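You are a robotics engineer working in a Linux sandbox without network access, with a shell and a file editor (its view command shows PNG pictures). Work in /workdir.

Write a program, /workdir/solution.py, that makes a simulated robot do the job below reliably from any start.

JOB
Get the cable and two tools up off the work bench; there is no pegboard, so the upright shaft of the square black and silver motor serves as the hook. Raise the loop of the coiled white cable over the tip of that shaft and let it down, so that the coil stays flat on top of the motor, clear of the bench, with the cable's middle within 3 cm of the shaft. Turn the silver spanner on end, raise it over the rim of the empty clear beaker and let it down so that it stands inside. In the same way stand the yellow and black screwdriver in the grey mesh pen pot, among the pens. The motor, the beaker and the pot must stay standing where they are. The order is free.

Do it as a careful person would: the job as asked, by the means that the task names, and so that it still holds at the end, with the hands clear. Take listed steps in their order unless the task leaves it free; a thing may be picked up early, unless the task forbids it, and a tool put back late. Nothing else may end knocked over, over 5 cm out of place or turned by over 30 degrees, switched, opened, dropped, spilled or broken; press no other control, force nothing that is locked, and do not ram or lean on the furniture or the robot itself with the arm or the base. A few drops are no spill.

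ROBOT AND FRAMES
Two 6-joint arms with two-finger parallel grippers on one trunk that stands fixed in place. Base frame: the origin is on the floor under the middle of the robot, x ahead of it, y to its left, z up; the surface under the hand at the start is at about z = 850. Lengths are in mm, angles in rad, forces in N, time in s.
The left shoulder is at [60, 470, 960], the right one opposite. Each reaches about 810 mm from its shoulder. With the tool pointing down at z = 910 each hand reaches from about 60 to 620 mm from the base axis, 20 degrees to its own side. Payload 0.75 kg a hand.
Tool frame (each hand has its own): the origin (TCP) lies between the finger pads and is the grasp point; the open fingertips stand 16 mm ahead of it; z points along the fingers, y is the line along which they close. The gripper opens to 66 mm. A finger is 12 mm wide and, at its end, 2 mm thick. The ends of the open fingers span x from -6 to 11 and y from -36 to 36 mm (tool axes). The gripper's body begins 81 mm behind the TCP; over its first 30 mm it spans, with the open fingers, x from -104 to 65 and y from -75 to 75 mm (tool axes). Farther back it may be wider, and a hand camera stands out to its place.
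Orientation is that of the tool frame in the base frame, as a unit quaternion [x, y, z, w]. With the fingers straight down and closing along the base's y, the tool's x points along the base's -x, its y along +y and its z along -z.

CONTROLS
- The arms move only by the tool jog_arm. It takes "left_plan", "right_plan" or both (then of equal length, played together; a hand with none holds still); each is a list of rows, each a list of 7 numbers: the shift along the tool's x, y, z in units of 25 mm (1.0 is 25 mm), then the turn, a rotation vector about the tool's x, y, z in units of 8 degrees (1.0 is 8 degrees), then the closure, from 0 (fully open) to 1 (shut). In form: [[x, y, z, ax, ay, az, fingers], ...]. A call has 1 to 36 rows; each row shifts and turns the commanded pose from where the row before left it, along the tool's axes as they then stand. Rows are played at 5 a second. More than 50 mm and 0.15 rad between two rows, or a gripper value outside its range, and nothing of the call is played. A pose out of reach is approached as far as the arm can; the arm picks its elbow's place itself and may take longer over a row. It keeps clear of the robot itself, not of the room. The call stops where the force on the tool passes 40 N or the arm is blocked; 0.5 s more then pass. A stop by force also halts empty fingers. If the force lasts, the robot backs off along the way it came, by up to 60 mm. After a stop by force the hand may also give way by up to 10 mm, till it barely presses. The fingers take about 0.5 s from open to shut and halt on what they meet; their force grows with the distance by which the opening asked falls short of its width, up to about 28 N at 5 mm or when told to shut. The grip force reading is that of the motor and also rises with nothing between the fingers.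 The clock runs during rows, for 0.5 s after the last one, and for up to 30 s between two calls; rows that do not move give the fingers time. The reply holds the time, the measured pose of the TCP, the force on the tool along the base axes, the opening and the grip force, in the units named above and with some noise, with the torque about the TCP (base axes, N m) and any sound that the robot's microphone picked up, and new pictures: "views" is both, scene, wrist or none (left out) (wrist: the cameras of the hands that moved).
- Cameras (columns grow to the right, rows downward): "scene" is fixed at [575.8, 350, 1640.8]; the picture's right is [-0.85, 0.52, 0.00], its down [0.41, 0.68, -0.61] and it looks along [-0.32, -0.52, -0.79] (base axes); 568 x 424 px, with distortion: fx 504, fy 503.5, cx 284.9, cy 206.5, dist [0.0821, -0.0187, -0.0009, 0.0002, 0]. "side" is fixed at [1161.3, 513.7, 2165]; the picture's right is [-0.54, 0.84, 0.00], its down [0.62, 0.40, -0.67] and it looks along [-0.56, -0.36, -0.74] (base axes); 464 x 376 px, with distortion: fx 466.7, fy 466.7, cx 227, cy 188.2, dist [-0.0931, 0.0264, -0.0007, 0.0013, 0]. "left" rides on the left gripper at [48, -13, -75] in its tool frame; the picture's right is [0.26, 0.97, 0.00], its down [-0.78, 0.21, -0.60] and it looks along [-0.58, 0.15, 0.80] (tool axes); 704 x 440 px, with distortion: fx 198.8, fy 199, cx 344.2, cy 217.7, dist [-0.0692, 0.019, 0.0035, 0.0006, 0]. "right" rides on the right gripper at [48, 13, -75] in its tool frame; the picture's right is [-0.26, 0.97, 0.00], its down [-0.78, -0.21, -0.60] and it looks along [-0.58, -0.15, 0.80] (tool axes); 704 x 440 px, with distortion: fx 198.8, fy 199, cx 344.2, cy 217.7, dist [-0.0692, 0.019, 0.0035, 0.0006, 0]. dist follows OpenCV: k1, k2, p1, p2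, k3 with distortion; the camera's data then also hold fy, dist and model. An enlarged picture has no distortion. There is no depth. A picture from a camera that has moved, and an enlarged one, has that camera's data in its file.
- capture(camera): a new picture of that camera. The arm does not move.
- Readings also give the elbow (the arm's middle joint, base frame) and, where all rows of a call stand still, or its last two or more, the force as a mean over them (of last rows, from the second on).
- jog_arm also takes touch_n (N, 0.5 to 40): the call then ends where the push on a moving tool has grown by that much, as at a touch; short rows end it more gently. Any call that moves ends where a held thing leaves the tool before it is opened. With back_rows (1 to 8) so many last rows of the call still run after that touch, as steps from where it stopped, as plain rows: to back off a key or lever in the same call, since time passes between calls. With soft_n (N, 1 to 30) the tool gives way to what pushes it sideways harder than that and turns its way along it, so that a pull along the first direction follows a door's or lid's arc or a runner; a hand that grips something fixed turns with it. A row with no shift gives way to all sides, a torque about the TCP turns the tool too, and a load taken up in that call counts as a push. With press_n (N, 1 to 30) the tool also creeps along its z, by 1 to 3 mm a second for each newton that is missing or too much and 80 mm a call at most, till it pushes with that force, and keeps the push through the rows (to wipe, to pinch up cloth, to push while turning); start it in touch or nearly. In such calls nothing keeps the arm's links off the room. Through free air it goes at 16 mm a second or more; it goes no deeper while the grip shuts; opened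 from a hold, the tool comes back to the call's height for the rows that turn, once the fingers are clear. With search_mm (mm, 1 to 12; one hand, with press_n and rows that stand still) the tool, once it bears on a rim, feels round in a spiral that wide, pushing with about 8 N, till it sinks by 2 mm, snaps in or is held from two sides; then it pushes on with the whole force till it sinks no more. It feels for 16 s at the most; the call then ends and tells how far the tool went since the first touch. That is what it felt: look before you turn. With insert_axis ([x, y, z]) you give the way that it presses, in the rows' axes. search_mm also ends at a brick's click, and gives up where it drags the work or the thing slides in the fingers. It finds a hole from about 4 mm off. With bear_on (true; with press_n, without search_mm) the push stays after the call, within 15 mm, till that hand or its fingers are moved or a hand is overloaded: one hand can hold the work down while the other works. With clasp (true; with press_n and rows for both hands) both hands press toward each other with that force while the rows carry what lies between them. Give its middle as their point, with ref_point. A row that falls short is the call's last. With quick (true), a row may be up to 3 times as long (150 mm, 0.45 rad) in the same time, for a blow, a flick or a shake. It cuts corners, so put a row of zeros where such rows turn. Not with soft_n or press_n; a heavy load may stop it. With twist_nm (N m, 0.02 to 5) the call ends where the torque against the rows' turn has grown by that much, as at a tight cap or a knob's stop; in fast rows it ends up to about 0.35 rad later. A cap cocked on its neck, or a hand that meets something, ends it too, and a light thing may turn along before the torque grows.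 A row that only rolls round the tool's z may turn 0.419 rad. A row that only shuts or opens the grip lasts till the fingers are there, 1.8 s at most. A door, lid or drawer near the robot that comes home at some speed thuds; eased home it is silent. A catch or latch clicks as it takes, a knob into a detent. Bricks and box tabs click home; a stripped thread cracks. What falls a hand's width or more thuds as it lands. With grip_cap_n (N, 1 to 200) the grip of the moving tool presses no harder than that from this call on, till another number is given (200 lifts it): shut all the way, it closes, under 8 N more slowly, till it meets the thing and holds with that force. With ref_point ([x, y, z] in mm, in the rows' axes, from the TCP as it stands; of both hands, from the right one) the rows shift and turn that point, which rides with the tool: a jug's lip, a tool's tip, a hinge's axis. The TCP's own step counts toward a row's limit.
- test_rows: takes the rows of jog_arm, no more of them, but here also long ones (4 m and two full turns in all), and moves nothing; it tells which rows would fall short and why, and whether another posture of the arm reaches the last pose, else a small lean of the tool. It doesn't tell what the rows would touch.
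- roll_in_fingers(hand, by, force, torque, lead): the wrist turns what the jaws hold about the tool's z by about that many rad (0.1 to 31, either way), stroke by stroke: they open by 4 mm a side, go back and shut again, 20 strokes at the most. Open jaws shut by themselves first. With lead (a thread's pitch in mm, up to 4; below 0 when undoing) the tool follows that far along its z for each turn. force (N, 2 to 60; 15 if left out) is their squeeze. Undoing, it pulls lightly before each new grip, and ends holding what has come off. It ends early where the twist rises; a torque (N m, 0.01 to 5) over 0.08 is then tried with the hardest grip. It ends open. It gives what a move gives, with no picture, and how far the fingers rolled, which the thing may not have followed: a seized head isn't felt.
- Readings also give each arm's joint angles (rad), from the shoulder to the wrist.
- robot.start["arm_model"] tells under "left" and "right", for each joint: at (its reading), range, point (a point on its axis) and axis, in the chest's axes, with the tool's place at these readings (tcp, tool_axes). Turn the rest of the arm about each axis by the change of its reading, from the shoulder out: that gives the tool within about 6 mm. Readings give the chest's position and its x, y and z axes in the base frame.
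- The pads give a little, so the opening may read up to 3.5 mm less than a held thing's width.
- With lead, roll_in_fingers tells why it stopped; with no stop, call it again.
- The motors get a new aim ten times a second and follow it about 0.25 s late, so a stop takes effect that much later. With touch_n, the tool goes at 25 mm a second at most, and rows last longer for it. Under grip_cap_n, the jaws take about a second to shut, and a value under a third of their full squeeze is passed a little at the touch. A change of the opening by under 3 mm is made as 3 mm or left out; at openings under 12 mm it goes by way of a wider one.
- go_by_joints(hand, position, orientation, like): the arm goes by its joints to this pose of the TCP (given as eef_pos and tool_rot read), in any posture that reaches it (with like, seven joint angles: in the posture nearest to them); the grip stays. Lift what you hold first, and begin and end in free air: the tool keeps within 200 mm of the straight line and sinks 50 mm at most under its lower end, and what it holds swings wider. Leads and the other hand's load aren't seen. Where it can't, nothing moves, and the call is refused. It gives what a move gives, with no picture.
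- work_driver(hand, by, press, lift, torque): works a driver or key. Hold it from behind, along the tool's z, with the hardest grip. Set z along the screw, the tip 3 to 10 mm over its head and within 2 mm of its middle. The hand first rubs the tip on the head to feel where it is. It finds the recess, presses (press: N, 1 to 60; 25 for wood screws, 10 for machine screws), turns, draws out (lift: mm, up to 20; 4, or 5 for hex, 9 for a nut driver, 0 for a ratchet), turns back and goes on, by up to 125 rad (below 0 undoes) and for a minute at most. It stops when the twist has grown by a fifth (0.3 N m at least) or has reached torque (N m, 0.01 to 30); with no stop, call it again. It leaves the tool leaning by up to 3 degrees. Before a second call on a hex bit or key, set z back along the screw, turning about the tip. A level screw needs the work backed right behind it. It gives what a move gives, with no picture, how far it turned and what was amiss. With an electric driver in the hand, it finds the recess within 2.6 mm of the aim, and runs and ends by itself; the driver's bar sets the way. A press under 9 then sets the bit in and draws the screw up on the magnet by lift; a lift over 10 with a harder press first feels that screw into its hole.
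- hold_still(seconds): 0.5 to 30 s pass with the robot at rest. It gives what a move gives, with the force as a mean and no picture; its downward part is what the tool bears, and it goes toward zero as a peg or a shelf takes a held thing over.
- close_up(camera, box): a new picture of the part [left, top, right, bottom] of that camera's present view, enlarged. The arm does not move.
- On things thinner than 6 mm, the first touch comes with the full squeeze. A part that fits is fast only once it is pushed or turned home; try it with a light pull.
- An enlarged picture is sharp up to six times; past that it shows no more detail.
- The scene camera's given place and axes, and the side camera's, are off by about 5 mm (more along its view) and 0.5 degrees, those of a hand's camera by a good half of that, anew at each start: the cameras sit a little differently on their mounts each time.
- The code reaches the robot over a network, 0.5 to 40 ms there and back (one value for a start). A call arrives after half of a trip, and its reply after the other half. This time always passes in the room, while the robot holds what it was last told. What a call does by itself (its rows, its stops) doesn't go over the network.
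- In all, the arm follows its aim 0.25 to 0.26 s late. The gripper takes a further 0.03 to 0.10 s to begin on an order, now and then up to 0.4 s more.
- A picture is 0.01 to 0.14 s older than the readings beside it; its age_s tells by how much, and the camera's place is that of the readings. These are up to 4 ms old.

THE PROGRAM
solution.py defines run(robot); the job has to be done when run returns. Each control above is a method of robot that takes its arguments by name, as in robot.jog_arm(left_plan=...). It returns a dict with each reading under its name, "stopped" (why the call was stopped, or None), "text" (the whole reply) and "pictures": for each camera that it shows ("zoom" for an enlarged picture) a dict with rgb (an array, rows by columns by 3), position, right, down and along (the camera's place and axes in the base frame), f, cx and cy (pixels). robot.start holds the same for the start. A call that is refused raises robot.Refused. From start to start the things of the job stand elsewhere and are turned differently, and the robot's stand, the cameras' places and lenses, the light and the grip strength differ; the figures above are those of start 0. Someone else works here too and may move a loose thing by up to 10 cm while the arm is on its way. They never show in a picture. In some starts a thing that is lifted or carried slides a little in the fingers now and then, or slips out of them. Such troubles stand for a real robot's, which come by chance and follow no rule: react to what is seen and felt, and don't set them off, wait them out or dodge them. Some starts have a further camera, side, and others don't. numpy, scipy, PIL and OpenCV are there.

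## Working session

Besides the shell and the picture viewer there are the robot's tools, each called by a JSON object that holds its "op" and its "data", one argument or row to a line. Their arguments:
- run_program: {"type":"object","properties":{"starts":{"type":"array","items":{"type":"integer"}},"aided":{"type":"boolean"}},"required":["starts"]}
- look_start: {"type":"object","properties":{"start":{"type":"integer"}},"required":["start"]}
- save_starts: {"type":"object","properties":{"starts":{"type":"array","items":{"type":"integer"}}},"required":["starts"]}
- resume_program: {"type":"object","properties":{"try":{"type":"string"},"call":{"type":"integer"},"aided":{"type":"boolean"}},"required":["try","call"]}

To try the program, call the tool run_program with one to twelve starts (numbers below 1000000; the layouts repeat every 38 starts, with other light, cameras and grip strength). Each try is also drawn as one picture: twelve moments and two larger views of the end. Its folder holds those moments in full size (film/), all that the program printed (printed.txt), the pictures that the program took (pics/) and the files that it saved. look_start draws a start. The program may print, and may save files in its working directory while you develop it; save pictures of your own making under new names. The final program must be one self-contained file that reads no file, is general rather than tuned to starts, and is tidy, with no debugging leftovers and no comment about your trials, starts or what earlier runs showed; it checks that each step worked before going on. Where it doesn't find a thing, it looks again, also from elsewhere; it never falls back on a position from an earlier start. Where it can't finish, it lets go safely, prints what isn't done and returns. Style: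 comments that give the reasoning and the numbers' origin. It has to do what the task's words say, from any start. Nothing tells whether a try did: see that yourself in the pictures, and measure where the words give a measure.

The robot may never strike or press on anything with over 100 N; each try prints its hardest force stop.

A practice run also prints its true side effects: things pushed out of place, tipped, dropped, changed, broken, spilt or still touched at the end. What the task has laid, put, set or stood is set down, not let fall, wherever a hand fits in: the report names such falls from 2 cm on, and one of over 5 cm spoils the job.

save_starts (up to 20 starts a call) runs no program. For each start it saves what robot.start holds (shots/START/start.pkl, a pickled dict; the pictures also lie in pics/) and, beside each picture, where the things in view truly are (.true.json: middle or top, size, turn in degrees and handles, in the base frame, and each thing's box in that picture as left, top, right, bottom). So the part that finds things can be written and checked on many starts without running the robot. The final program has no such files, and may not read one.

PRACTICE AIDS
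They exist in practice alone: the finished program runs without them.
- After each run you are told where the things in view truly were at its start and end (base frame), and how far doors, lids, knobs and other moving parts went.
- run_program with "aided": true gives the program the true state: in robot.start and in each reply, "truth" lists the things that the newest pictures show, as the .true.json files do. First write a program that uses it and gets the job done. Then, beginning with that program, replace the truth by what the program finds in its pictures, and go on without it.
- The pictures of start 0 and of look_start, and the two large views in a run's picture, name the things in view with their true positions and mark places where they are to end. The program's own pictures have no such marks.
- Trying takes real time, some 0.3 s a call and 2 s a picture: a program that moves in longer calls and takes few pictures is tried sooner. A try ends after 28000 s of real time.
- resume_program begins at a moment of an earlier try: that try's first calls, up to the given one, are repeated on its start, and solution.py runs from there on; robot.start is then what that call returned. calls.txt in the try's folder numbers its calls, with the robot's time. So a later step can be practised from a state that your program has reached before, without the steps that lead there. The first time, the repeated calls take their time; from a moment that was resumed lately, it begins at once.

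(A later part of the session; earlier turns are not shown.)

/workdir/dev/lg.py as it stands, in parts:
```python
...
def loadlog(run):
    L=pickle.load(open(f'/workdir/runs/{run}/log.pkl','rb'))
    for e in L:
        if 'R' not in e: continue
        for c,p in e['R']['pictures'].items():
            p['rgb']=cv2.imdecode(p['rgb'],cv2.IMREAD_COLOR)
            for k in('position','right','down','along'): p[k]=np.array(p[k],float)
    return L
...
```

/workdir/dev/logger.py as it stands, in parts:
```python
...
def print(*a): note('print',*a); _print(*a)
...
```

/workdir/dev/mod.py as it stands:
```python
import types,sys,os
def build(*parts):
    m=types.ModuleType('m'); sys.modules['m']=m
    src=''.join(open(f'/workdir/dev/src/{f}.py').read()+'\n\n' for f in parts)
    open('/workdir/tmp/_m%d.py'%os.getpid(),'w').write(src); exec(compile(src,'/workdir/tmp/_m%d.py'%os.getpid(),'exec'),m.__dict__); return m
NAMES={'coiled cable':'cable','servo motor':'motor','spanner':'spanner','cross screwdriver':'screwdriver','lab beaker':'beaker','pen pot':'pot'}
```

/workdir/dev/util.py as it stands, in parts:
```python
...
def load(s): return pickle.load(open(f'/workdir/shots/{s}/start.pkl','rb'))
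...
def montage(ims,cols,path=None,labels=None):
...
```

```bash
cd /workdir/dev; cat src/e_job.py; cat src/logger.py 2>/dev/null || cat logger.py; cat lg.py
```

```text
SURE = {"motor": 0.6, "cable": 0.62, "pot": 0.42, "screwdriver": 0.72, "spanner": 0.6, "beaker": 0.47}
EXPECTED = 0.12
SURE_NEAR = {"cable": 0.62, "spanner": 0.33, "screwdriver": 0.6}
SURE_HELD = {"cable": 0.45, "spanner": 0.3, "screwdriver": 0.4}
SURE_PLACED = {"cable": 0.45, "spanner": 0.35, "screwdriver": 0.45}
AREA_MIDDLE, AREA_SPANS = np.array([420.0, 0.0, BENCH]), (216, 576)
ATTEMPTS = 3


def note(*words):
    pass


def discs(centre, *sizes):
    return np.array([centre + radius * level(a) + height * UP for radius, height in sizes for a in np.arange(12) * np.pi / 6])


class Camera:
    def __init__(self, robot, name):
        self.robot, self.name = robot, name
        self.whole = View(robot.start["pictures"][name])
        self.skews = {}
        self.backdrops = {}

    def skew(self, name=None):
        return self.skews.get(name, np.median(list(self.skews.values()) or [np.zeros(3)], 0))

    def frame(self, points):
        pixels = self.whole.project(points + self.skew())
        pixels = np.clip(pixels[pixels[:, 0] > -1e4], 0, self.whole.size).astype(int)
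        if len(pixels) > 1 and np.ptp(pixels, axis=0).min() > 20:
            return [*pixels.min(0).tolist(), *pixels.max(0).tolist()]

    def picture(self, box=None):
        if box:
            return self.robot.close_up(camera=self.name, box=box)["pictures"]["zoom"]
        return self.robot.capture(camera=self.name)["pictures"][self.name]


class Job:
    def __init__(self, robot):
        self.robot = robot
        self.arms = [Arm(robot, side) for side in ("left", "right")]
        self.cameras = [Camera(robot, name) for name in ("scene", "side") if name in robot.start["pictures"]]
        self.eyes = [camera.whole.place for camera in self.cameras]
        self.things = {}
        self.placed = {}
        self.tried = {name: [] for name in TARGET}

    def view(self, camera, picture, also_hidden=()):
        hidden = [solid for arm in self.arms for solid in arm.solids()] + list(also_hidden)
        return View(picture, [solid + camera.skew() for solid in hidden])

    def wrist_patch(self, arm, centre, radius):
        picture = self.robot.capture(camera=arm.side)["pictures"][arm.side]
        return Patch(View(picture, arm.solids()[:4]), centre, radius)

    def locate(self, name, patches, centre, spans, refine=True):
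        known, model = self.things.get(name), MODELS[name]
        guesses = [known] if known else []
        centre = np.array([*centre[:2], BENCH + REST.get(name, 0)])
        for camera, patch in patches.items():
            found = search(patch, model, centre + camera.skew(name), spans)[:2]
            guesses += [pose.shifted(-camera.skew(name)) for score, pose in found if score > SURE[name] - 0.05]
        options = []
        for guess in guesses:
            support, sightings = EXPECTED * (guess is known), {}
            for camera, patch in patches.items():
                window = 8 if guess is known and name in camera.skews else 25 if camera.skews else 45
                twist = (0, 0, 0.1 if model.period else 0)
                score, pose = fit([patch], model, guess.shifted(camera.skew(name)), (window, window, 0), twist)
                visible = share(patch, model, pose)
                note("locate", name, camera.name, guess is known, score, visible, pose)
                support += score - SURE[name] * visible
                if score > (max(visible, 0.4) * (SURE[name] - EXPECTED) if guess is known else SURE[name]):
                    sightings[camera] = pose
            if sightings:
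                options.append((support, guess, sightings))
        if not options:
            return False
        _, guess, sightings = max(options, key=lambda option: option[0])
        if refine or guess is not known:
            place = np.mean([pose.p - camera.skew(name) for camera, pose in sightings.items()], 0)
            self.things[name] = Pose(place, next(iter(sightings.values())).R)
            for camera, pose in sightings.items():
                camera.skews[name] = pose.p - place
        return True

    def survey(self, pictures=None):
        patches = {camera: Patch(self.view(camera, pictures[camera.name] if pictures else camera.picture()),
                                 AREA_MIDDLE + 40 * UP, 700) for camera in self.cameras}
        finished = [*self.placed, *(TARGET[name] for name in self.placed)]
        return [name for name in SURE if name not in finished
                and (name in self.things and self.locate(name, patches, self.things[name].p, (110, 110))
                     or self.locate(name, patches, AREA_MIDDLE, AREA_SPANS))]

    def hunt(self, name):
        for y in (0, -350, 350):
            spot = AREA_MIDDLE + (0, y, 0)
            views = {camera: self.view(camera, camera.picture(camera.frame(discs(spot, (300, 0))))) for camera in self.cameras}
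            if self.locate(name, {camera: Patch(view, spot, 400) for camera, view in views.items()}, spot, (216, 216)):
                return
        for arm, y in itertools.product(self.arms, (60, 330)):
            spot = np.array([400, np.sign(arm.shoulder[1]) * y, BENCH + REST.get(name, 0)])
            self.travel(arm, lookout(arm, pointing(bearing(spot - arm.shoulder), 0.5), spot))
            if name in self.survey():
                return self.park()
            found = search(self.wrist_patch(arm, spot, 400), MODELS[name], spot, (216, 216))
            self.park()
            if found and found[0][0] > SURE[name]:
                self.things[name] = found[0][1]
                return
        raise Setback(f"the {name} is nowhere to be seen")

    def surroundings(self, name):
        top = BENCH + HOVER[name] + LENGTH.get(name, MOTOR_H) + 25
        centre = self.things[TARGET[name]].p
        return centre + (top - BENCH) / 3 * UP, discs(centre, (130, 0), (130, 95), (90, top - BENCH))

    def take_backdrops(self, name):
        target, patches = TARGET[name], {}
        centre, points = self.surroundings(name)
        balls = load_balls(name, self.things[name])
        ghost = [discs(ball[:3], (ball[3] + 8, 0), (ball[3], ball[3])) for ball in balls]
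        for camera in self.cameras:
            box = camera.frame(points)
            picture = camera.picture(box)
            camera.backdrops[name] = box, self.view(camera, picture, ghost)
            patches[camera] = Patch(self.view(camera, picture), centre, 280)
        if not self.locate(target, patches, self.things[target].p, (110, 110)):
            raise Setback(f"a closer look does not show the {target}")

    def shift(self, by):
        by = by * (1, 1, 0)
        self.things = {name: pose.shifted(by) for name, pose in self.things.items()}
        for camera in self.cameras:
            camera.skews = {name: skew - by for name, skew in camera.skews.items()}

    def room(self, arm, *without):
        stood = [TARGET[name] for name in self.placed if name in LENGTH]
        return Room(self.things, stood, self.arms, arm, without)

    def travel(self, arm, goal, name=None, held=None):
        opening = max(arm.opening, OPEN * (1 - arm.closure))
        if held:
            arm.glide(self.room(arm, name).way(goal, opening, load_balls(name, held)), 22)
        else:
            arm.glide(self.room(arm).way(goal, opening), 35)
        arm.settle(goal)

    def rise(self, arm, height):
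        if height - arm.pose.p[2] > 15:
            arm.glide([raised(arm, arm.pose, height - arm.pose.p[2])], 18)

    def park(self):
        for arm in self.arms:
            if np.linalg.norm(arm.pose.p - arm.parked.p) > 40:
                self.rise(arm, ABOVE_ALL)
                self.travel(arm, arm.parked)

    def pick(self, name):
        def choose(arms, habit):
            return best_grasp([self.room(arm, name) for arm in arms], self.eyes, name, self.things[name],
                              self.things[TARGET[name]], self.tried[name], habit)

        model = MODELS[name]
        arm, grip = choose(self.arms, 0.0)
        arm.closure = 1 - GRIP_OPENING[name] / OPEN
        self.travel(arm, lookout(arm, (self.things[name] @ grip).R, self.things[name].p))

        confirmed = name in self.survey()
        guess = self.things[name]
        found = search(self.wrist_patch(arm, guess.p, 280), model, guess.p, (45, 45) if confirmed else (130, 130))
        note("lookout", name, confirmed, guess, found[:3])
        if not found or found[0][0] < SURE_NEAR[name]:
            raise Setback(f"the hand's camera does not find the {name}")
        if confirmed:
            self.shift(found[0][1].p - guess.p)
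        self.things[name] = guess = found[0][1]
        arm, grip = choose([arm], 1.0)
        hover = (guess @ grip).shifted(50 * UP)
        self.travel(arm, raised(arm, hover, 70))
        arm.move(hover)

        patch = self.wrist_patch(arm, guess.p, 220)
        score, thing = fit([patch], model, guess, (100, 100, 0), (0, 0, 0.3), doubt=0.1)
        note("hover", name, score, share(patch, model, thing), guess, thing)
        if flat_distance(thing.p, guess.p) > 25 or score < max(share(patch, model, thing), 0.4) * SURE_NEAR[name]:
            raise Setback(f"the {name} is no longer under the hand")
        self.shift(thing.p - guess.p)
        self.tried[name].append((arm.side, grip))
        tool = thing @ grip
        arm.move(tool.shifted(20 * UP))
        short = arm.lower(tool)
        note("down", name, short, tool, arm.pose)
        if short > 14:
            raise Setback(f"the fingers met something above the {name}")
        arm.press(6, 1.0)
        note("shut", name, arm.opening, arm.pose)
        if not arm.holds(name):
            arm.set_fingers(GRIP_OPENING[name])
            raise Setback(f"the fingers did not close on the {name}")
        return arm, grip.inverse()

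    def changes(self, camera, name):
        box, backdrop = camera.backdrops[name]
        view, centre = self.view(camera, camera.picture(box)), self.surroundings(name)[0]
        return Patch(view, centre, 280), Patch(view, centre, 280, backdrop)

    def sight(self, arm, name, held, resting):
        target, model, load = TARGET[name], RAISED[name], arm.pose @ held
        patches = {camera: self.changes(camera, name) for camera in self.cameras}
        if not self.locate(target, {camera: plain for camera, (plain, _) in patches.items()}, self.things[target].p, (110, 110), False):
            return None
        note("state", name, load, [camera.skew(target) for camera in self.cameras], [camera.skew() for camera in self.cameras], self.things[target], resting)
        for camera, (_, patch) in patches.items():
            patch.place = patch.place - camera.skew(target)
        views = [patch for camera, (_, patch) in patches.items() if target in camera.skews and share(patch, model, load) > 0.4]
        if not views:
            return None
        height = 20 if len(views) > 1 and not resting else 0
        score, seen = fit(views, model, load, (32, 32, height), (0.18, 0.18, 0.3 * (name == "cable")), 4.0)
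        visible = sum(share(patch, model, seen) for patch in views)
        note("sight", name, score, visible, len(views), load, seen, self.things[target])
        if score < SURE_HELD[name] * visible:
            return None
        astray = ((seen @ held.inverse()).p - arm.pose.p) * (1, 1, 0)
        self.shift(-astray)
        return arm.pose.inverse() @ seen.shifted(-astray)

    def well_placed(self, name, pose, held):
        target = self.things[TARGET[name]].p
        if name == "cable":
            return flat_distance(pose.p, target) < 18 and flat_distance(pose.apply((RING_TO_MIDDLE, 0, 0)), target) < 22
        return flat_distance(pose.apply(tool_ends(name, held)[0]), target) < 30

    def place(self, arm, name, held):
        shun, aimed = [], False
        self.rise(arm, arm.pose.p[2] + 130)
        for _ in range(8):
            if not arm.holds(name):
                raise Setback("it slipped out of the fingers")
            placing = best_placing(self.room(arm, name), self.eyes, name, held, self.things[TARGET[name]], arm.pose,
                                   habit=3.0 if aimed else 0.15, shun=shun)
            if placing is None:
                raise Setback("the hand cannot bring it there")
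            near = (flat_distance(arm.pose.p, placing.above.p) < 15
                    and np.linalg.norm(turn_between(arm.pose.R, placing.above.R)) < 0.14)
            self.travel(arm, placing.above, name, held)
            if not (aimed and near):
                sighted = self.sight(arm, name, held, False)
                aimed, held = bool(sighted), sighted or held
                if not aimed:
                    shun.append(placing.above.R)
                continue
            short = arm.lower(placing.down)
            note("lowered", name, short, placing.down, arm.pose)
            if abs(short) < 22:
                held = arm.pose.inverse() @ (arm.pose @ held).shifted(-short * UP)
                held = self.sight(arm, name, held, True) or held
                if arm.holds(name) and self.well_placed(name, arm.pose @ held, held):
                    return self.let_go(arm, name, held, placing)
            self.rise(arm, placing.above.p[2])
            aimed = False
        raise Setback("it could not be brought into place")

    def let_go(self, arm, name, held, placing):
        self.things[name] = arm.pose @ held
        self.placed[name] = held
        arm.set_fingers(LET_GO[name])
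        arm.glide([arm.pose.shifted(placing.away.p - placing.down.p)], 10)
        self.rise(arm, arm.pose.p[2] + 90)

    def put_back(self, arm, name, held, origin):
        self.rise(arm, BENCH + 80 + HOVER[name] * (1 + (name != "cable")))
        self.travel(arm, raised(arm, origin, 130), name, held)
        arm.move(origin.shifted(40 * UP))
        arm.lower(origin)
        arm.set_fingers(GRIP_OPENING[name])

    def in_place(self, name):
        target = TARGET[name]
        for camera in self.cameras:
            patch = self.changes(camera, name)[1]
            foot = self.things[target].p + camera.skew(target)
            if name == "cable":
                score, pose = search(patch, RAISED[name], foot + (MOTOR_H + REST[name]) * UP, (24, 24))[0]
                good = flat_distance(pose.apply((RING_TO_MIDDLE, 0, 0)), foot) < 30
            else:
                score, pose = leaning(patch, name, np.sign(tool_ends(name, self.placed[name])[0, 0]), foot + FLOOR * UP)
                good = True
            note("in place", name, camera.name, score, good, pose, foot)
            if good and score > SURE_PLACED[name]:
                return True
        return False

    def attempt(self, name):
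        seen = self.survey()
        for wanted in (name, TARGET[name]):
            if wanted not in seen:
                self.hunt(wanted)
        self.take_backdrops(name)
        arm, held = self.pick(name)
        origin = arm.pose
        try:
            self.place(arm, name, held)
        finally:
            if arm.holds(name):
                self.put_back(arm, name, held, origin)

    def do(self):
        self.survey(self.robot.start["pictures"])
        attempts = dict.fromkeys(TARGET, 0)
        for _ in range(len(TARGET) * ATTEMPTS + 3):
            try:
                self.park()
                self.placed = {name: held for name, held in self.placed.items() if self.in_place(name)}
                left = [name for name in TARGET if name not in self.placed and attempts[name] < ATTEMPTS]
                if not left:
                    break
                name = min(left, key=lambda name: attempts[name] // 3)
                attempts[name] += 1
                self.attempt(name)
            except (Setback, self.robot.Refused) as trouble:
                print(f"Setback: {trouble}.")
        for name, target in TARGET.items():
            print(f"The {name} is in its place at the {target}." if name in self.placed else f"Not done: the {name} is not at the {target}.")


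def run(robot):
    Job(robot).do()


import pickle as _pickle, time as _time, traceback as _tb
_SCENE_ONLY=False
_LOG=[]
def _plain(w):
    if isinstance(w,Pose): return dict(p=w.p.copy(),R=w.R.copy())
    if isinstance(w,(list,tuple)): return [_plain(x) for x in w]
    return w
def note(*words): _LOG.append(dict(name='note',words=_plain(words)))
class _Logged:
    def __init__(s,robot):
        s.r=robot; s.n=0; s.start=dict(robot.start); s.Refused=robot.Refused
        s.keep('start',{},robot.start)
        if _SCENE_ONLY: s.start['pictures']={k:v for k,v in s.start['pictures'].items() if k!='side'}
        s.start.pop('truth',None)
    def keep(s,name,kw,R):
        d={k:v for k,v in R.items() if k not in('pictures',)}
        d['pictures']={c:{k:(v if k!='rgb' else cv2.imencode('.png',v)[1]) for k,v in p.items()} for c,p in R['pictures'].items()}
        _LOG.append(dict(n=s.n,name=name,kw=kw,R=d,wall=_time.time()))
    def __getattr__(s,name):
        def f(**kw):
            R=getattr(s.r,name)(**kw); s.n+=1; s.keep(name,kw,R); return R
        return f
_print=print
def print(*a): note('print',*a); _print(*a)
def run(robot):
    try: Job(_Logged(robot)).do()
    except Exception: print(_tb.format_exc())
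    finally: _pickle.dump(_LOG,open('log.pkl','wb'))
import pickle, numpy as np, cv2, sys
from util import *
from mod import NAMES
np.set_printoptions(suppress=True,precision=1,linewidth=220)
def loadlog(run):
    L=pickle.load(open(f'/workdir/runs/{run}/log.pkl','rb'))
    for e in L:
        if 'R' not in e: continue
        for c,p in e['R']['pictures'].items():
            p['rgb']=cv2.imdecode(p['rgb'],cv2.IMREAD_COLOR)
            for k in('position','right','down','along'): p[k]=np.array(p[k],float)
    return L
def fm(w):
    if isinstance(w,dict):
        R=w['R']; x=R[:,0]
        return '<%s az%d el%d>'%(' '.join('%.0f'%v for v in w['p']),np.degrees(np.arctan2(x[1],x[0])),np.degrees(np.arcsin(np.clip(x[2],-1,1))))
    if isinstance(w,list): return '['+' '.join(fm(x) for x in w)+']'
    if isinstance(w,(float,np.floating)): return '%.2f'%w
    return str(w)
def dump(run,a=0,b=10**6,locate=False,calls=True):
    n=0; T={}
    for e in loadlog(run):
        n=e.get('n',n)
        if 'R' in e:
            for t in e['R'].get('truth',[]):
                if t['name'] in NAMES and 'centre' in t: T[NAMES[t['name']]]=t
        if not a<=n<=b: continue
        if e['name']=='note':
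            w=e['words']
            if w[0]=='locate' and not locate: continue
            t=T.get(w[1]) if isinstance(w[1],str) else None
            print('     #',' '.join(fm(x) for x in w),'' if t is None else ' TRUE %s %d'%(np.array(t['centre']).round().astype(int),t['yaw']))
        elif not calls: continue
        elif e['name']=='jog_arm':
            s='left' if 'left_plan' in e['kw'] else 'right'; P=np.array(e['kw'][s+'_plan']); R=e['R']
            print(n,'t%.0f'%R['time'],s[0],len(P),'P' if 'press_n' in e['kw'] else '','d%.0f'%np.linalg.norm(P[:,:3].sum(0)*25),'c%.2f'%P[-1,6],np.array(R[s+'_eef_pos']),'w',R[s+'_gripper_width'],'F',np.array(R[s+'_contact_force']),(R['stopped'] or '')[:70])
        else: print(n,e['name'],*e['kw'].values())
if __name__=='__main__':
    a=sys.argv[2:]; dump(sys.argv[1],*map(int,a[:2]),locate='l' in a,calls='q' not in a)
```

```bash
cd /workdir/dev; python lg.py 008_start4 100 260; cat ../runs/008_start4/printed.txt
```

```text
100 close_up scene [189, 184, 370, 357]
     # in place cable scene 0.48 True <403 -73 926 az-40 el0> [408.5 -71.  850. ]  TRUE [425 -72 927] -45
101 close_up scene [11, 38, 195, 297]
     # in place spanner scene 0.78 True <504 -372 923 az119 el-55> [ 490.2 -356.3  850. ]  TRUE [ 508 -361  930] -62
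102 capture scene
103 capture side
104 close_up scene [118, 40, 325, 419]
105 close_up side [242, 64, 335, 232]
106 t196 l 17  d291 c0.06 [ 423.2  142.9 1028.8] w 61.9 F [-16.4  14.1  -7.3] 
107 t197 l 1  d5 c0.06 [ 428.1  139.5 1026.2] w 61.9 F [-17.3  14.9  -7.5] 
108 capture scene
109 capture side
110 capture left
     # lookout screwdriver True <427 140 865 az-141 el0> [[0.88 <418 138 865 az-141 el0>] [0.85 <413 136 865 az-141 el0>] [0.81 <418 141 865 az-140 el0>]]  TRUE [420 138 865] -141
111 t200 l 4  d74 c0.06 [476.1 179.3 990.1] w 61.9 F [ 3.4 -3.2  7.3] 
112 t201 l 1  d5 c0.06 [473.9 181.  982.3] w 61.9 F [ 6.4 -5.7  7. ] 
113 t202 l 6  d66 c0.06 [475.  183.6 919.2] w 61.9 F [ 4.  -3.3  6.6] 
114 capture left
     # hover screwdriver 0.32 0.46 <418 138 865 az-141 el0> <421 135 865 az-139 el0>  TRUE [420 138 865] -141
115 t204 l 3  d33 c0.06 [477.1 182.4 887.3] w 61.9 F [ 4.5 -2.4  6.1] 
116 t207 l 16 P d0 c0.06 [477.2 182.1 867.3] w 61.6 F [ 6.7 -4.9  9.6] 
117 t209 l 6 P d0 c0.06 [477.2 182.2 867.3] w 61.6 F [ 2.4 -0.8  8.7] 
     # down screwdriver 1.30 <475 181 866 az-139 el0> <477 182 867 az-139 el0>  TRUE [420 138 865] -141
118 t211 l 6 P d0 c1.00 [477.7 181.6 867.1] w 30.7 F [ 9.9 -5.9  6.9] 
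     # shut screwdriver 30.70 <478 182 867 az-139 el0>  TRUE [420 136 865] -144
119 t214 l 11  d130 c1.00 [474.8 184.2 973. ] w 32.0 F [-2.1  0.4 -9.5] 
120 t216 l 31  d351 c1.00 [ 497.5  171.6 1004.7] w 0.0 F [11.9 -9.   6.5] stopped in row 7 (left hand): the held thing left the tool; the comman
     # print Setback: the left arm was stopped in row 7 (left hand): the held thing left the tool; the commanded pose is now the measured one. 
121 t220 l 17  d348 c1.00 [ 190.6  298.  1129.5] w 0.0 F [ 7.8 -7.6  8. ] 
122 close_up scene [189, 184, 370, 357]
     # in place cable scene 0.48 True <404 -73 926 az-40 el0> [408.5 -71.  850. ]  TRUE [425 -72 927] -45
123 close_up scene [11, 38, 195, 297]
     # in place spanner scene 0.78 True <504 -376 924 az117 el-54> [ 490.2 -356.3  850. ]  TRUE [ 508 -361  930] -62
124 capture scene
125 capture side
126 close_up scene [95, 209, 534, 424]
127 close_up side [143, 152, 347, 262]
128 close_up scene [0, 155, 324, 356]
129 close_up side [146, 206, 408, 376]
130 close_up scene [295, 288, 568, 424]
131 close_up side [141, 114, 307, 189]
132 t232 l 11  d249 c1.00 [ 342.3  129.8 1032.1] w 0.0 F [-1.3 -0.4  4.8] 
133 t233 l 1  d9 c1.00 [ 344.7  128.5 1023.9] w 0.0 F [-0.9  2.4  4. ] 
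134 capture scene
135 capture side
136 capture left
137 t240 l 11  d250 c1.00 [ 190.5  297.7 1122.1] w 0.0 F [ 7.  -7.3  5.4] 
138 close_up scene [118, 40, 325, 419]
139 close_up side [242, 64, 335, 232]
140 t245 l 16  d285 c0.06 [ 435.8  153.5 1029.7] w 62.1 F [-16.5  15.4  -8.8] 
141 t246 l 1  d5 c0.06 [ 440.4  152.  1028.4] w 62.1 F [ 1.5 -0.7  4.8] 
142 capture scene
143 capture side
144 capture left
     # lookout screwdriver False <461 170 865 az-143 el0> [[0.92 <457 165 865 az-141 el0>] [0.92 <457 165 865 az-141 el0>] [0.92 <457 165 865 az-141 el0>]]  TRUE [452 159 875] -144
145 t253 l 5  d101 c0.06 [511.8 205.6 984.7] w 62.1 F [-12.6   8.2  -1.4] 
146 t253 l 1  d4 c0.06 [515.3 208.1 984.2] w 62.1 F [10.9 -7.7  6. ] 
147 t254 l 1  d4 c0.06 [512.3 210.  976.4] w 62.1 F [ 20.3 -13.3   5.5] 
148 t255 l 1  d11 c0.06 [511.9 210.1 980.2] w 62.1 F [ 3.8 -2.1 -5.7] 
149 t257 l 6  d63 c0.06 [513.7 208.4 929.7] w 62.1 F [15.6 -9.4  3.1] 
150 t258 l 2  d13 c0.06 [513.2 208.2 928.3] w 62.1 F [-8.7  6.4 -0.1] 
151 t258 l 1  d11 c0.06 [512.1 208.6 915.8] w 62.1 F [-14.3  10.6  -2.1] 
152 capture left
     # hover screwdriver 0.38 0.46 <457 165 865 az-141 el0> <467 173 865 az-140 el0>  TRUE [452 159 875] -144
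153 t260 l 3  d32 c0.06 [521.2 215.8 890.6] w 62.1 F [ 4.8 -3.1  6.5] 
154 t263 l 16 P d0 c0.06 [521.4 213.4 878.3] w 62.1 F [ 3.8 -4.8  8.2] 
155 t266 l 11 P d0 c0.06 [521.3 212.9 875.3] w 62.1 F [ 4.4 -4.7  8.5] 
156 t268 l 9 P d0 c0.06 [521.2 213.2 873.5] w 62.1 F [ 3.9 -5.5  7.1] 
     # down screwdriver 6.53 <521 218 867 az-140 el-9> <521 213 874 az-141 el-9>  TRUE [454 155 875] -144
157 t271 l 6 P d0 c1.00 [522.4 214.7 873.1] w 25.2 F [-6.   2.5  8.6] 
     # shut screwdriver 25.20 <522 215 873 az-140 el-10>  TRUE [445 159 874] -148
158 t274 l 11  d130 c1.00 [521.3 218.2 970.2] w 24.7 F [-1.6  1.3 -9.8] 
159 t281 l 33  d399 c1.00 [ 552.   -63.1 1205.7] w 24.4 F [-11.2  17.3  -1.4] 
160 t282 l 2  d23 c1.00 [ 553.2  -65.8 1183.7] w 24.4 F [ 3.4 -6.5  1. ] 
161 close_up scene [118, 40, 325, 419]
162 close_up side [242, 64, 335, 232]
     # state screwdriver <547 -62 1113 az149 el-82> [[-11.9  -9.    0. ] [-0.7  9.4  0. ]] [[-11.2  -8.3   0. ] [-1.8  8.5  0. ]] <537 -55 850 az36 el0> False  TRUE [ 538  -63 1096] 58
     # sight screwdriver 1.32 1.88 2 <547 -62 1113 az149 el-82> <546 -73 1113 az94 el-86> <537 -55 850 az36 el0>  TRUE [ 538  -63 1096] 58
163 t284 l 3  d26 c1.00 [ 570.6  -50.4 1155.2] w 20.0 F [  9.4 -18.2  -3.7] 
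164 t286 l 3  d29 c1.00 [ 566.4  -44.7 1180.5] w 20.0 F [ 11.2 -18.5  -2.2] 
165 close_up scene [118, 40, 325, 419]
166 close_up side [242, 64, 335, 232]
     # state screwdriver <558 -46 1111 az179 el-81> [[-20.8 -19.2   0. ] [-9.6 -0.9  0. ]] [[-20.1 -18.6   0. ] [-10.7  -1.8   0. ]] <546 -44 850 az36 el0> False  TRUE [ 537  -53 1092] -166
     # sight screwdriver 1.32 1.75 2 <558 -46 1111 az179 el-81> <552 -43 1111 az-101 el-81> <546 -44 850 az36 el0>  TRUE [ 537  -53 1092] -166
     # print Setback: it slipped out of the fingers. 
167 t292 l 23  d437 c1.00 [ 186.5  307.3 1159.7] w 20.0 F [ 6.5 -7.9  8.6] 
168 t293 l 3  d31 c1.00 [ 187.6  304.6 1133.6] w 20.0 F [2.  1.3 6.4] 
169 t293 l 1  d6 c1.00 [ 190.   299.7 1128.4] w 20.0 F [-1.2  3.4  2.7] 
170 close_up scene [189, 184, 370, 357]
     # in place cable scene 0.48 True <403 -72 926 az-40 el0> [408.5 -71.  850. ]  TRUE [425 -72 927] -45
171 close_up scene [11, 38, 195, 297]
     # in place spanner scene 0.78 True <504 -373 923 az120 el-56> [ 490.2 -356.3  850. ]  TRUE [ 508 -361  930] -62
172 capture scene
173 capture side
174 close_up scene [114, 202, 538, 424]
175 close_up side [131, 153, 337, 266]
176 close_up scene [0, 149, 333, 341]
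177 close_up side [132, 209, 396, 376]
178 close_up scene [308, 276, 568, 424]
179 close_up side [132, 115, 299, 190]
180 t305 l 11  d250 c1.00 [ 344.8  127.4 1022.4] w 20.0 F [-10.1   9.8  -5.2] 
181 capture scene
182 capture side
183 capture left
184 t313 l 11  d251 c1.00 [ 193.2  293.7 1127.3] w 20.0 F [ 7.9 -7.5  6.4] 
185 t314 l 1  d8 c1.00 [ 188.4  299.  1128.9] w 20.0 F [ 4.5 -6.8  0.6] 
186 t316 l 8  d182 c1.00 [ 318.5  365.4 1023.1] w 20.0 F [10.1 -6.4  5.2] 
187 t316 l 1  d3 c1.00 [ 320.2  363.8 1024.5] w 20.0 F [ 8.7 -1.8  1.7] 
188 capture scene
189 capture side
190 capture left
191 t324 l 8  d181 c1.00 [ 188.5  302.7 1130.8] w 20.0 F [ -3.4   6.9 -12.1] 
192 t325 l 1  d3 c1.00 [ 188.6  299.7 1131.1] w 20.0 F [ -6.1   5.5 -13.2] 
193 t328 r 12  d254 c0.39 [ 342.4 -127.9 1031.2] w 40.3 F [0.5 1.6 6.1] 
194 capture scene
195 capture side
196 capture right
197 t335 r 11  d246 c0.39 [ 192.6 -296.6 1121.9] w 40.3 F [ 1.5  1.2 -7.3] 
198 t336 r 1  d9 c0.39 [ 190.6 -299.8 1129.4] w 40.3 F [ 1.1  1.2 -8.3] 
199 t338 r 8  d180 c0.39 [ 318.8 -367.8 1029.8] w 40.3 F [10.3  5.6  5.7] 
200 t338 r 1  d7 c0.39 [ 319.7 -363.8 1028.7] w 40.3 F [ 1.3 -1.2  7.1] 
201 capture scene
202 capture side
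203 capture right
204 t346 r 8  d179 c0.39 [ 189.6 -299.8 1123.7] w 40.3 F [-5.3 -7.5 -9.4] 
     # print Setback: the screwdriver is nowhere to be seen. 
205 close_up scene [189, 184, 370, 357]
     # in place cable scene 0.48 True <403 -72 926 az-40 el0> [408.5 -71.  850. ]  TRUE [425 -72 927] -45
206 close_up scene [11, 38, 195, 297]
     # in place spanner scene 0.78 True <504 -373 923 az118 el-55> [ 490.2 -356.3  850. ]  TRUE [ 508 -361  930] -62
     # print The cable is in its place at the motor. 
     # print The spanner is in its place at the beaker. 
     # print Not done: the screwdriver is not at the pot. 
Setback: the right arm was stopped in row 11 (right hand): the held thing left the tool; the commanded pose is now the measured one.
Setback: the left arm was stopped in row 7 (left hand): the held thing left the tool; the commanded pose is now the measured one.
Setback: it slipped out of the fingers.
Setback: the screwdriver is nowhere to be seen.
The cable is in its place at the motor.
The spanner is in its place at the beaker.
Not done: the screwdriver is not at the pot.
```

```bash
cd /workdir/dev; cat util.py hov.py dbg.py; cat mod.py | head -30; ls ../runs; python - <<'E'
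import json,glob
d=json.load(open(glob.glob('/workdir/shots/4/pics/*side*.true.json')[0]))
for t in d if isinstance(d,list) else d['things']: print(t)
E
```

```text
import pickle, json, numpy as np, cv2, glob, os
def load(s): return pickle.load(open(f'/workdir/shots/{s}/start.pkl','rb'))
def truth(s):
    T={}
    for f in sorted(glob.glob(f'/workdir/shots/{s}/pics/*.true.json')):
        for t in json.load(open(f))['things']:
            n=t['name']
            if 'top' in t: n+=' top'
            if n=='ballpoint pen':
                T.setdefault('pens',{})[tuple(t['centre'])]=t
            else: T[n]=t
    return T
def montage(ims,cols,path=None,labels=None):
    h=max(i.shape[0] for i in ims); w=max(i.shape[1] for i in ims)
    rows=(len(ims)+cols-1)//cols
    M=np.zeros((rows*h,cols*w,3),np.uint8)
    for k,i in enumerate(ims):
        if i.ndim==2: i=np.dstack([i]*3)
        i=np.ascontiguousarray(i).copy()
        if labels is not None: cv2.putText(i,str(labels[k]),(3,14),cv2.FONT_HERSHEY_SIMPLEX,0.5,(0,255,0),1)
        M[k//cols*h:k//cols*h+i.shape[0],k%cols*w:k%cols*w+i.shape[1]]=i
    if path: cv2.imwrite(path,M[:,:,::-1])
    return M
from scipy.spatial.transform import Rotation as Rot
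def proj(c,P):
    d=np.asarray(P,float)-c['position']; z=d@c['along']; x=d@c['right']/z; y=d@c['down']/z
    if 'dist' in c:
        k1,k2,p1,p2,k3=c['dist']; r2=x*x+y*y; g=1+k1*r2+k2*r2*r2+k3*r2**3
        x,y=x*g+2*p1*x*y+p2*(r2+2*x*x), y*g+p1*(r2+2*y*y)+2*p2*x*y
    return np.stack([c['cx']+c['f']*x,c['cy']+c.get('fy',c['f'])*y],-1)
def corners(t):
    s=np.array(t['size'])/2; R=Rot.from_euler('z',t['yaw'],degrees=True)
    return R.apply([[a*s[0],b*s[1],c*s[2]] for a in (-1,1) for b in (-1,1) for c in (-1,1)])+t['centre']
import os; os.environ['OPENBLAS_NUM_THREADS']='1'
from lg import *
from mod import *
build('a_geom','b_see','c_arm','d_plan','e_job'); from m import *
from dbg import *
import types
def P_(w): return Pose(w['p'],w['R'])
def wrist_cases(run,kinds=('hover','lookout')):
    L=loadlog(run); S=L[0]['R']; arms={s:Arm(types.SimpleNamespace(start=S),s) for s in('left','right')}; last=None; T={}
    for i,e in enumerate(L):
        if 'R' in e:
            if 'left_eef_pos' in e['R']:
                for a in arms.values(): a.read(e['R'])
            for t in e['R'].get('truth',[]):
                if t['name'] in NAMES and 'centre' in t: T[NAMES[t['name']]]=t
            if e['name']=='capture' and e['kw']['camera'] in arms: last=e
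        elif e['words'][0] in kinds:
            a=arms[last['kw']['camera']]; w=e['words']
            yield dict(run=run,n=last['n'],kind=w[0],name=w[1],w=w,pic=last['R']['pictures'][a.side],hid=a.solids()[:4],tool=a.pose,true=T.get(w[1]),opening=a.opening,side=a.side)
if __name__=='__main__':
    ims=[];lab=[]
    for run in sys.argv[1:]:
        cnt={}
        for c in wrist_cases(run,('hover',)):
            cnt[c['name']]=cnt.get(c['name'],0)+1
            if cnt[c['name']]>2: continue
            w=c['w']; g,f=P_(w[4]),P_(w[5]); V=View(c['pic'],c['hid']); P=Patch(V,g.p,125)
            im=overlay(P,MODELS[c['name']],f,2,()); n=2*P.half+1
            m=cv2.resize((np.abs(P.cues[2*n:3*n])==0).astype(np.uint8),None,fx=2,fy=2)>0; im[m]=im[m]//2+np.array([0,0,70],np.uint8)
            ims.append(im); lab.append('%s %d %.2f/%.2f z%.0f'%(run,c['n'],w[2],w[3],f.p[2]))
    montage(ims,4,'../tmp/a.png',lab)
import numpy as np, cv2
from m import *
def pix(P,pts):
    d=(pts-P.place)@P.axes.T; return d[...,:2]/d[...,2:]*P.focal+P.half
def overlay(P,model,pose,k=3,cues_=(0,2,3)):
    im=cv2.resize(np.clip((np.exp(P.log)-12)*1.2,0,255).astype(np.uint8),None,fx=k,fy=k,interpolation=cv2.INTER_CUBIC); 
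    if model is not None:
        pts=pose.apply(model.points); t=model.tangents@pose.R.T; ac=unit(np.cross(t,pts-P.place)+1e-9); pts=pts+model.offsets[:,None]*ac+model.lifts[:,None]*np.cross(t,ac)
        for (u,v),c,w in zip(pix(P,pts),model.cues,model.weights):
            if c==1: continue
            col=(0,255,0) if c==0 else ((255,0,0) if w>0 else (0,80,255))
            cv2.circle(im,(int((u+.5)*k),int((v+.5)*k)),1,col,-1)
    n=2*P.half+1; out=[im]
    for c in cues_:
        f=P.cues[c*n:(c+1)*n]
        if c==0:
            g=P.cues[n:2*n]; x=cv2.cvtColor(np.dstack([(np.degrees(np.arctan2(g,f))%360)/2,np.full_like(f,255),255*np.hypot(f,g)]).astype(np.uint8),cv2.COLOR_HSV2RGB)
        else: x=np.dstack([((f+1)*127.5).astype(np.uint8)]*3)
        out.append(cv2.resize(x,None,fx=k,fy=k,interpolation=cv2.INTER_NEAREST))
    return np.hstack(out)
import types,sys,os
def build(*parts):
    m=types.ModuleType('m'); sys.modules['m']=m
    src=''.join(open(f'/workdir/dev/src/{f}.py').read()+'\n\n' for f in parts)
    open('/workdir/tmp/_m%d.py'%os.getpid(),'w').write(src); exec(compile(src,'/workdir/tmp/_m%d.py'%os.getpid(),'exec'),m.__dict__); return m
NAMES={'coiled cable':'cable','servo motor':'motor','spanner':'spanner','cross screwdriver':'screwdriver','lab beaker':'beaker','pen pot':'pot'}
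003_start0
004_start3
004_start5
005_start14
005_start7
006_start1
006_start2
008_start1
008_start12
008_start4
008_start6
{'name': 'coiled cable', 'centre': [321.0, -82.0, 857.0], 'size': [112.0, 69.0, 14.0], 'yaw': -90.0, 'tilt': 0, 'foot_top_z': [850.0, 864.0], 'box': [200, 204, 227, 234]}
{'name': 'servo motor', 'centre': [416.0, -63.0, 897.0], 'size': [56.0, 56.0, 94.0], 'yaw': -176.0, 'tilt': 0, 'foot_top_z': [850.0, 944.0], 'box': [236, 182, 260, 218]}
{'name': 'spanner', 'centre': [367.0, -288.0, 854.0], 'size': [174.0, 30.0, 9.0], 'yaw': -128.0, 'tilt': 1, 'foot_top_z': [848.0, 859.0], 'handles': [[366.0, -288.0, 854.0]], 'box': [226, 243, 265, 289]}
{'name': 'beaker', 'top': [497.0, -345.0, 854.0], 'size': [47.0, 47.0], 'yaw': -72.0}
{'name': 'cross screwdriver', 'centre': [420.0, 138.0, 865.0], 'size': [204.0, 34.0, 31.0], 'yaw': -141.0, 'tilt': 0, 'foot_top_z': [850.0, 881.0], 'handles': [[464.0, 174.0, 865.0]], 'box': [213, 156, 258, 187]}
{'name': 'pen pot', 'top': [531.0, -54.0, 854.0], 'size': [55.0, 55.0], 'yaw': 98.0}
{'name': 'ballpoint pen', 'centre': [505.0, -43.0, 924.0], 'size': [10.0, 9.0, 140.0], 'yaw': 98.0, 'tilt': 10, 'foot_top_z': [854.0, 994.0], 'box': [273, 160, 282, 204]}
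{'name': 'ballpoint pen', 'centre': [535.0, -82.0, 924.0], 'size': [10.0, 9.0, 140.0], 'yaw': 98.0, 'tilt': 11, 'foot_top_z': [854.0, 993.0], 'box': [288, 169, 298, 208]}
{'name': 'ballpoint pen', 'centre': [553.0, -37.0, 924.0], 'size': [10.0, 9.0, 140.0], 'yaw': 98.0, 'tilt': 10, 'foot_top_z': [854.0, 994.0], 'box': [290, 157, 300, 189]}
{'name': 'pen pot', 'centre': [531.0, -54.0, 899.0], 'size': [80.0, 80.0, 98.0], 'yaw': 98.0, 'tilt': 0, 'foot_top_z': [850.0, 948.0], 'box': [272, 169, 304, 214]}
{'name': 'wooden ball', 'centre': [567.0, 49.0, 879.0], 'size': [50.0, 50.0, 50.0], 'yaw': -90.0, 'tilt': 0, 'foot_top_z': [854.0, 904.0], 'box': [281, 172, 297, 184]}
{'name': 'blue ball', 'centre': [567.0, 125.0, 882.0], 'size': [56.0, 56.0, 56.0], 'yaw': -90.0, 'tilt': 0, 'foot_top_z': [854.0, 910.0], 'box': [273, 157, 291, 175]}
{'name': 'lab beaker', 'centre': [496.0, -343.0, 897.0], 'size': [75.0, 71.0, 95.0], 'yaw': -72.0, 'tilt': 0, 'foot_top_z': [850.0, 945.0], 'box': [292, 234, 327, 285]}
{'name': 'red ball', 'centre': [567.0, 201.0, 884.0], 'size': [60.0, 60.0, 60.0], 'yaw': -90.0, 'tilt': 0, 'foot_top_z': [854.0, 914.0], 'box': [266, 145, 285, 163]}
{'name': 'ball tray', 'centre': [605.0, 125.0, 863.0], 'size': [234.0, 158.0, 26.0], 'yaw': -90.0, 'tilt': 0, 'foot_top_z': [850.0, 876.0], 'box': [261, 148, 329, 193]}
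{'name': 'turntable switch', 'centre': [572.0, -280.0, 905.0], 'handles': [[570.0, -280.0, 911.0]], 'moves': 'turns', 'axis': [0.0, 1.0, 0.0], 'pivot': [577.0, -280.0, 895.0], 'now': -25.0, 'shut_open': [-25.0, 25.0], 'box': [328, 232, 335, 242]}
```

```bash
cd /workdir/dev; python - <<'E'
from lg import *
L=loadlog('008_start4'); last={}
for e in L:
    if 'R' in e:
        for t in e['R'].get('truth',[]):
            if 'centre' in t and t['name'] in('ball tray','cross screwdriver','red ball','pen pot'):
                c=np.array(t['centre'])
                if t['name'] not in last or np.linalg.norm(c-last[t['name']])>2:
                    print(e['n'],t['name'],c,t.get('yaw'),t.get('tilt')); last[t['name']]=c
E
ls ../runs/008_start4 ../runs/008_start4/film; cat ../runs/008_start4/calls.txt | sed -n 118,123p
```

```text
0 cross screwdriver [420. 138. 865.] -141.0 0
0 pen pot [531. -54. 899.] 98.0 0
0 red ball [567. 201. 884.] -90.0 0
0 ball tray [605. 125. 863.] -90.0 0
119 cross screwdriver [426. 142. 935.] -141.0 32
120 cross screwdriver [452. 159. 875.] -144.0 50
153 cross screwdriver [454. 155. 875.] -145.0 27
153 red ball [578. 203. 884.] -89.0 20
157 cross screwdriver [445. 159. 874.] -148.0 16
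157 red ball [572. 214. 884.] -100.0 19
157 ball tray [595. 133. 863.] -93.0 0
158 cross screwdriver [446. 163. 969.] -147.0 12
158 red ball [558. 213. 896.] -105.0 65
158 ball tray [547. 133. 862.] -105.0 1
159 cross screwdriver [ 540.  -62. 1118.] 45.0 90
160 cross screwdriver [ 538.  -63. 1096.] 57.0 88
163 cross screwdriver [ 538.  -57. 1067.] 177.0 85
164 cross screwdriver [ 536.  -53. 1092.] -166.0 87
167 cross screwdriver [ 133.  381. 1172.] 129.0 3
167 red ball [516. 224. 884.] -113.0 7
168 cross screwdriver [ 135.  378. 1150.] 129.0 4
169 cross screwdriver [ 137.  373. 1146.] 129.0 4
180 cross screwdriver [291. 196. 995.] 126.0 25
180 ball tray [541. 134. 863.] -104.0 0
184 cross screwdriver [ 140.  367. 1143.] 129.0 3
185 cross screwdriver [ 136.  372. 1146.] 129.0 4
186 cross screwdriver [238. 404. 995.] 154.0 26
187 cross screwdriver [240. 401. 995.] 155.0 27
191 cross screwdriver [ 136.  376. 1146.] 129.0 3
192 cross screwdriver [ 136.  373. 1147.] 129.0 3
197 cross screwdriver [ 137.  372. 1149.] 129.0 3
../runs/008_start4:
calls.txt
film
film.png
log.pkl
pics
printed.txt
solution.py

../runs/008_start4/film:
00_0s.png
01_32s.png
02_58s.png
03_88s.png
04_107s.png
05_129s.png
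06_158s.png
07_190s.png
08_221s.png
09_260s.png
10_305s.png
11_346s.png
118 211.1 s jog_arm
119 213.8 s jog_arm
120 216.2 s jog_arm
121 220.3 s jog_arm
122 220.3 s close_up
123 220.5 s close_up
```

```bash
cd /workdir/dev; python - <<'E'
from lg import *
L=loadlog('008_start4'); ims=[];lab=[]
for e in L:
    if 'R' in e and e['n'] in(110,114,144,152):
        for c,p in e['R']['pictures'].items(): ims.append(p['rgb']); lab.append(e['n'])
montage(ims,2,'../tmp/a.png',lab)
E
```

```text
(no output)
```

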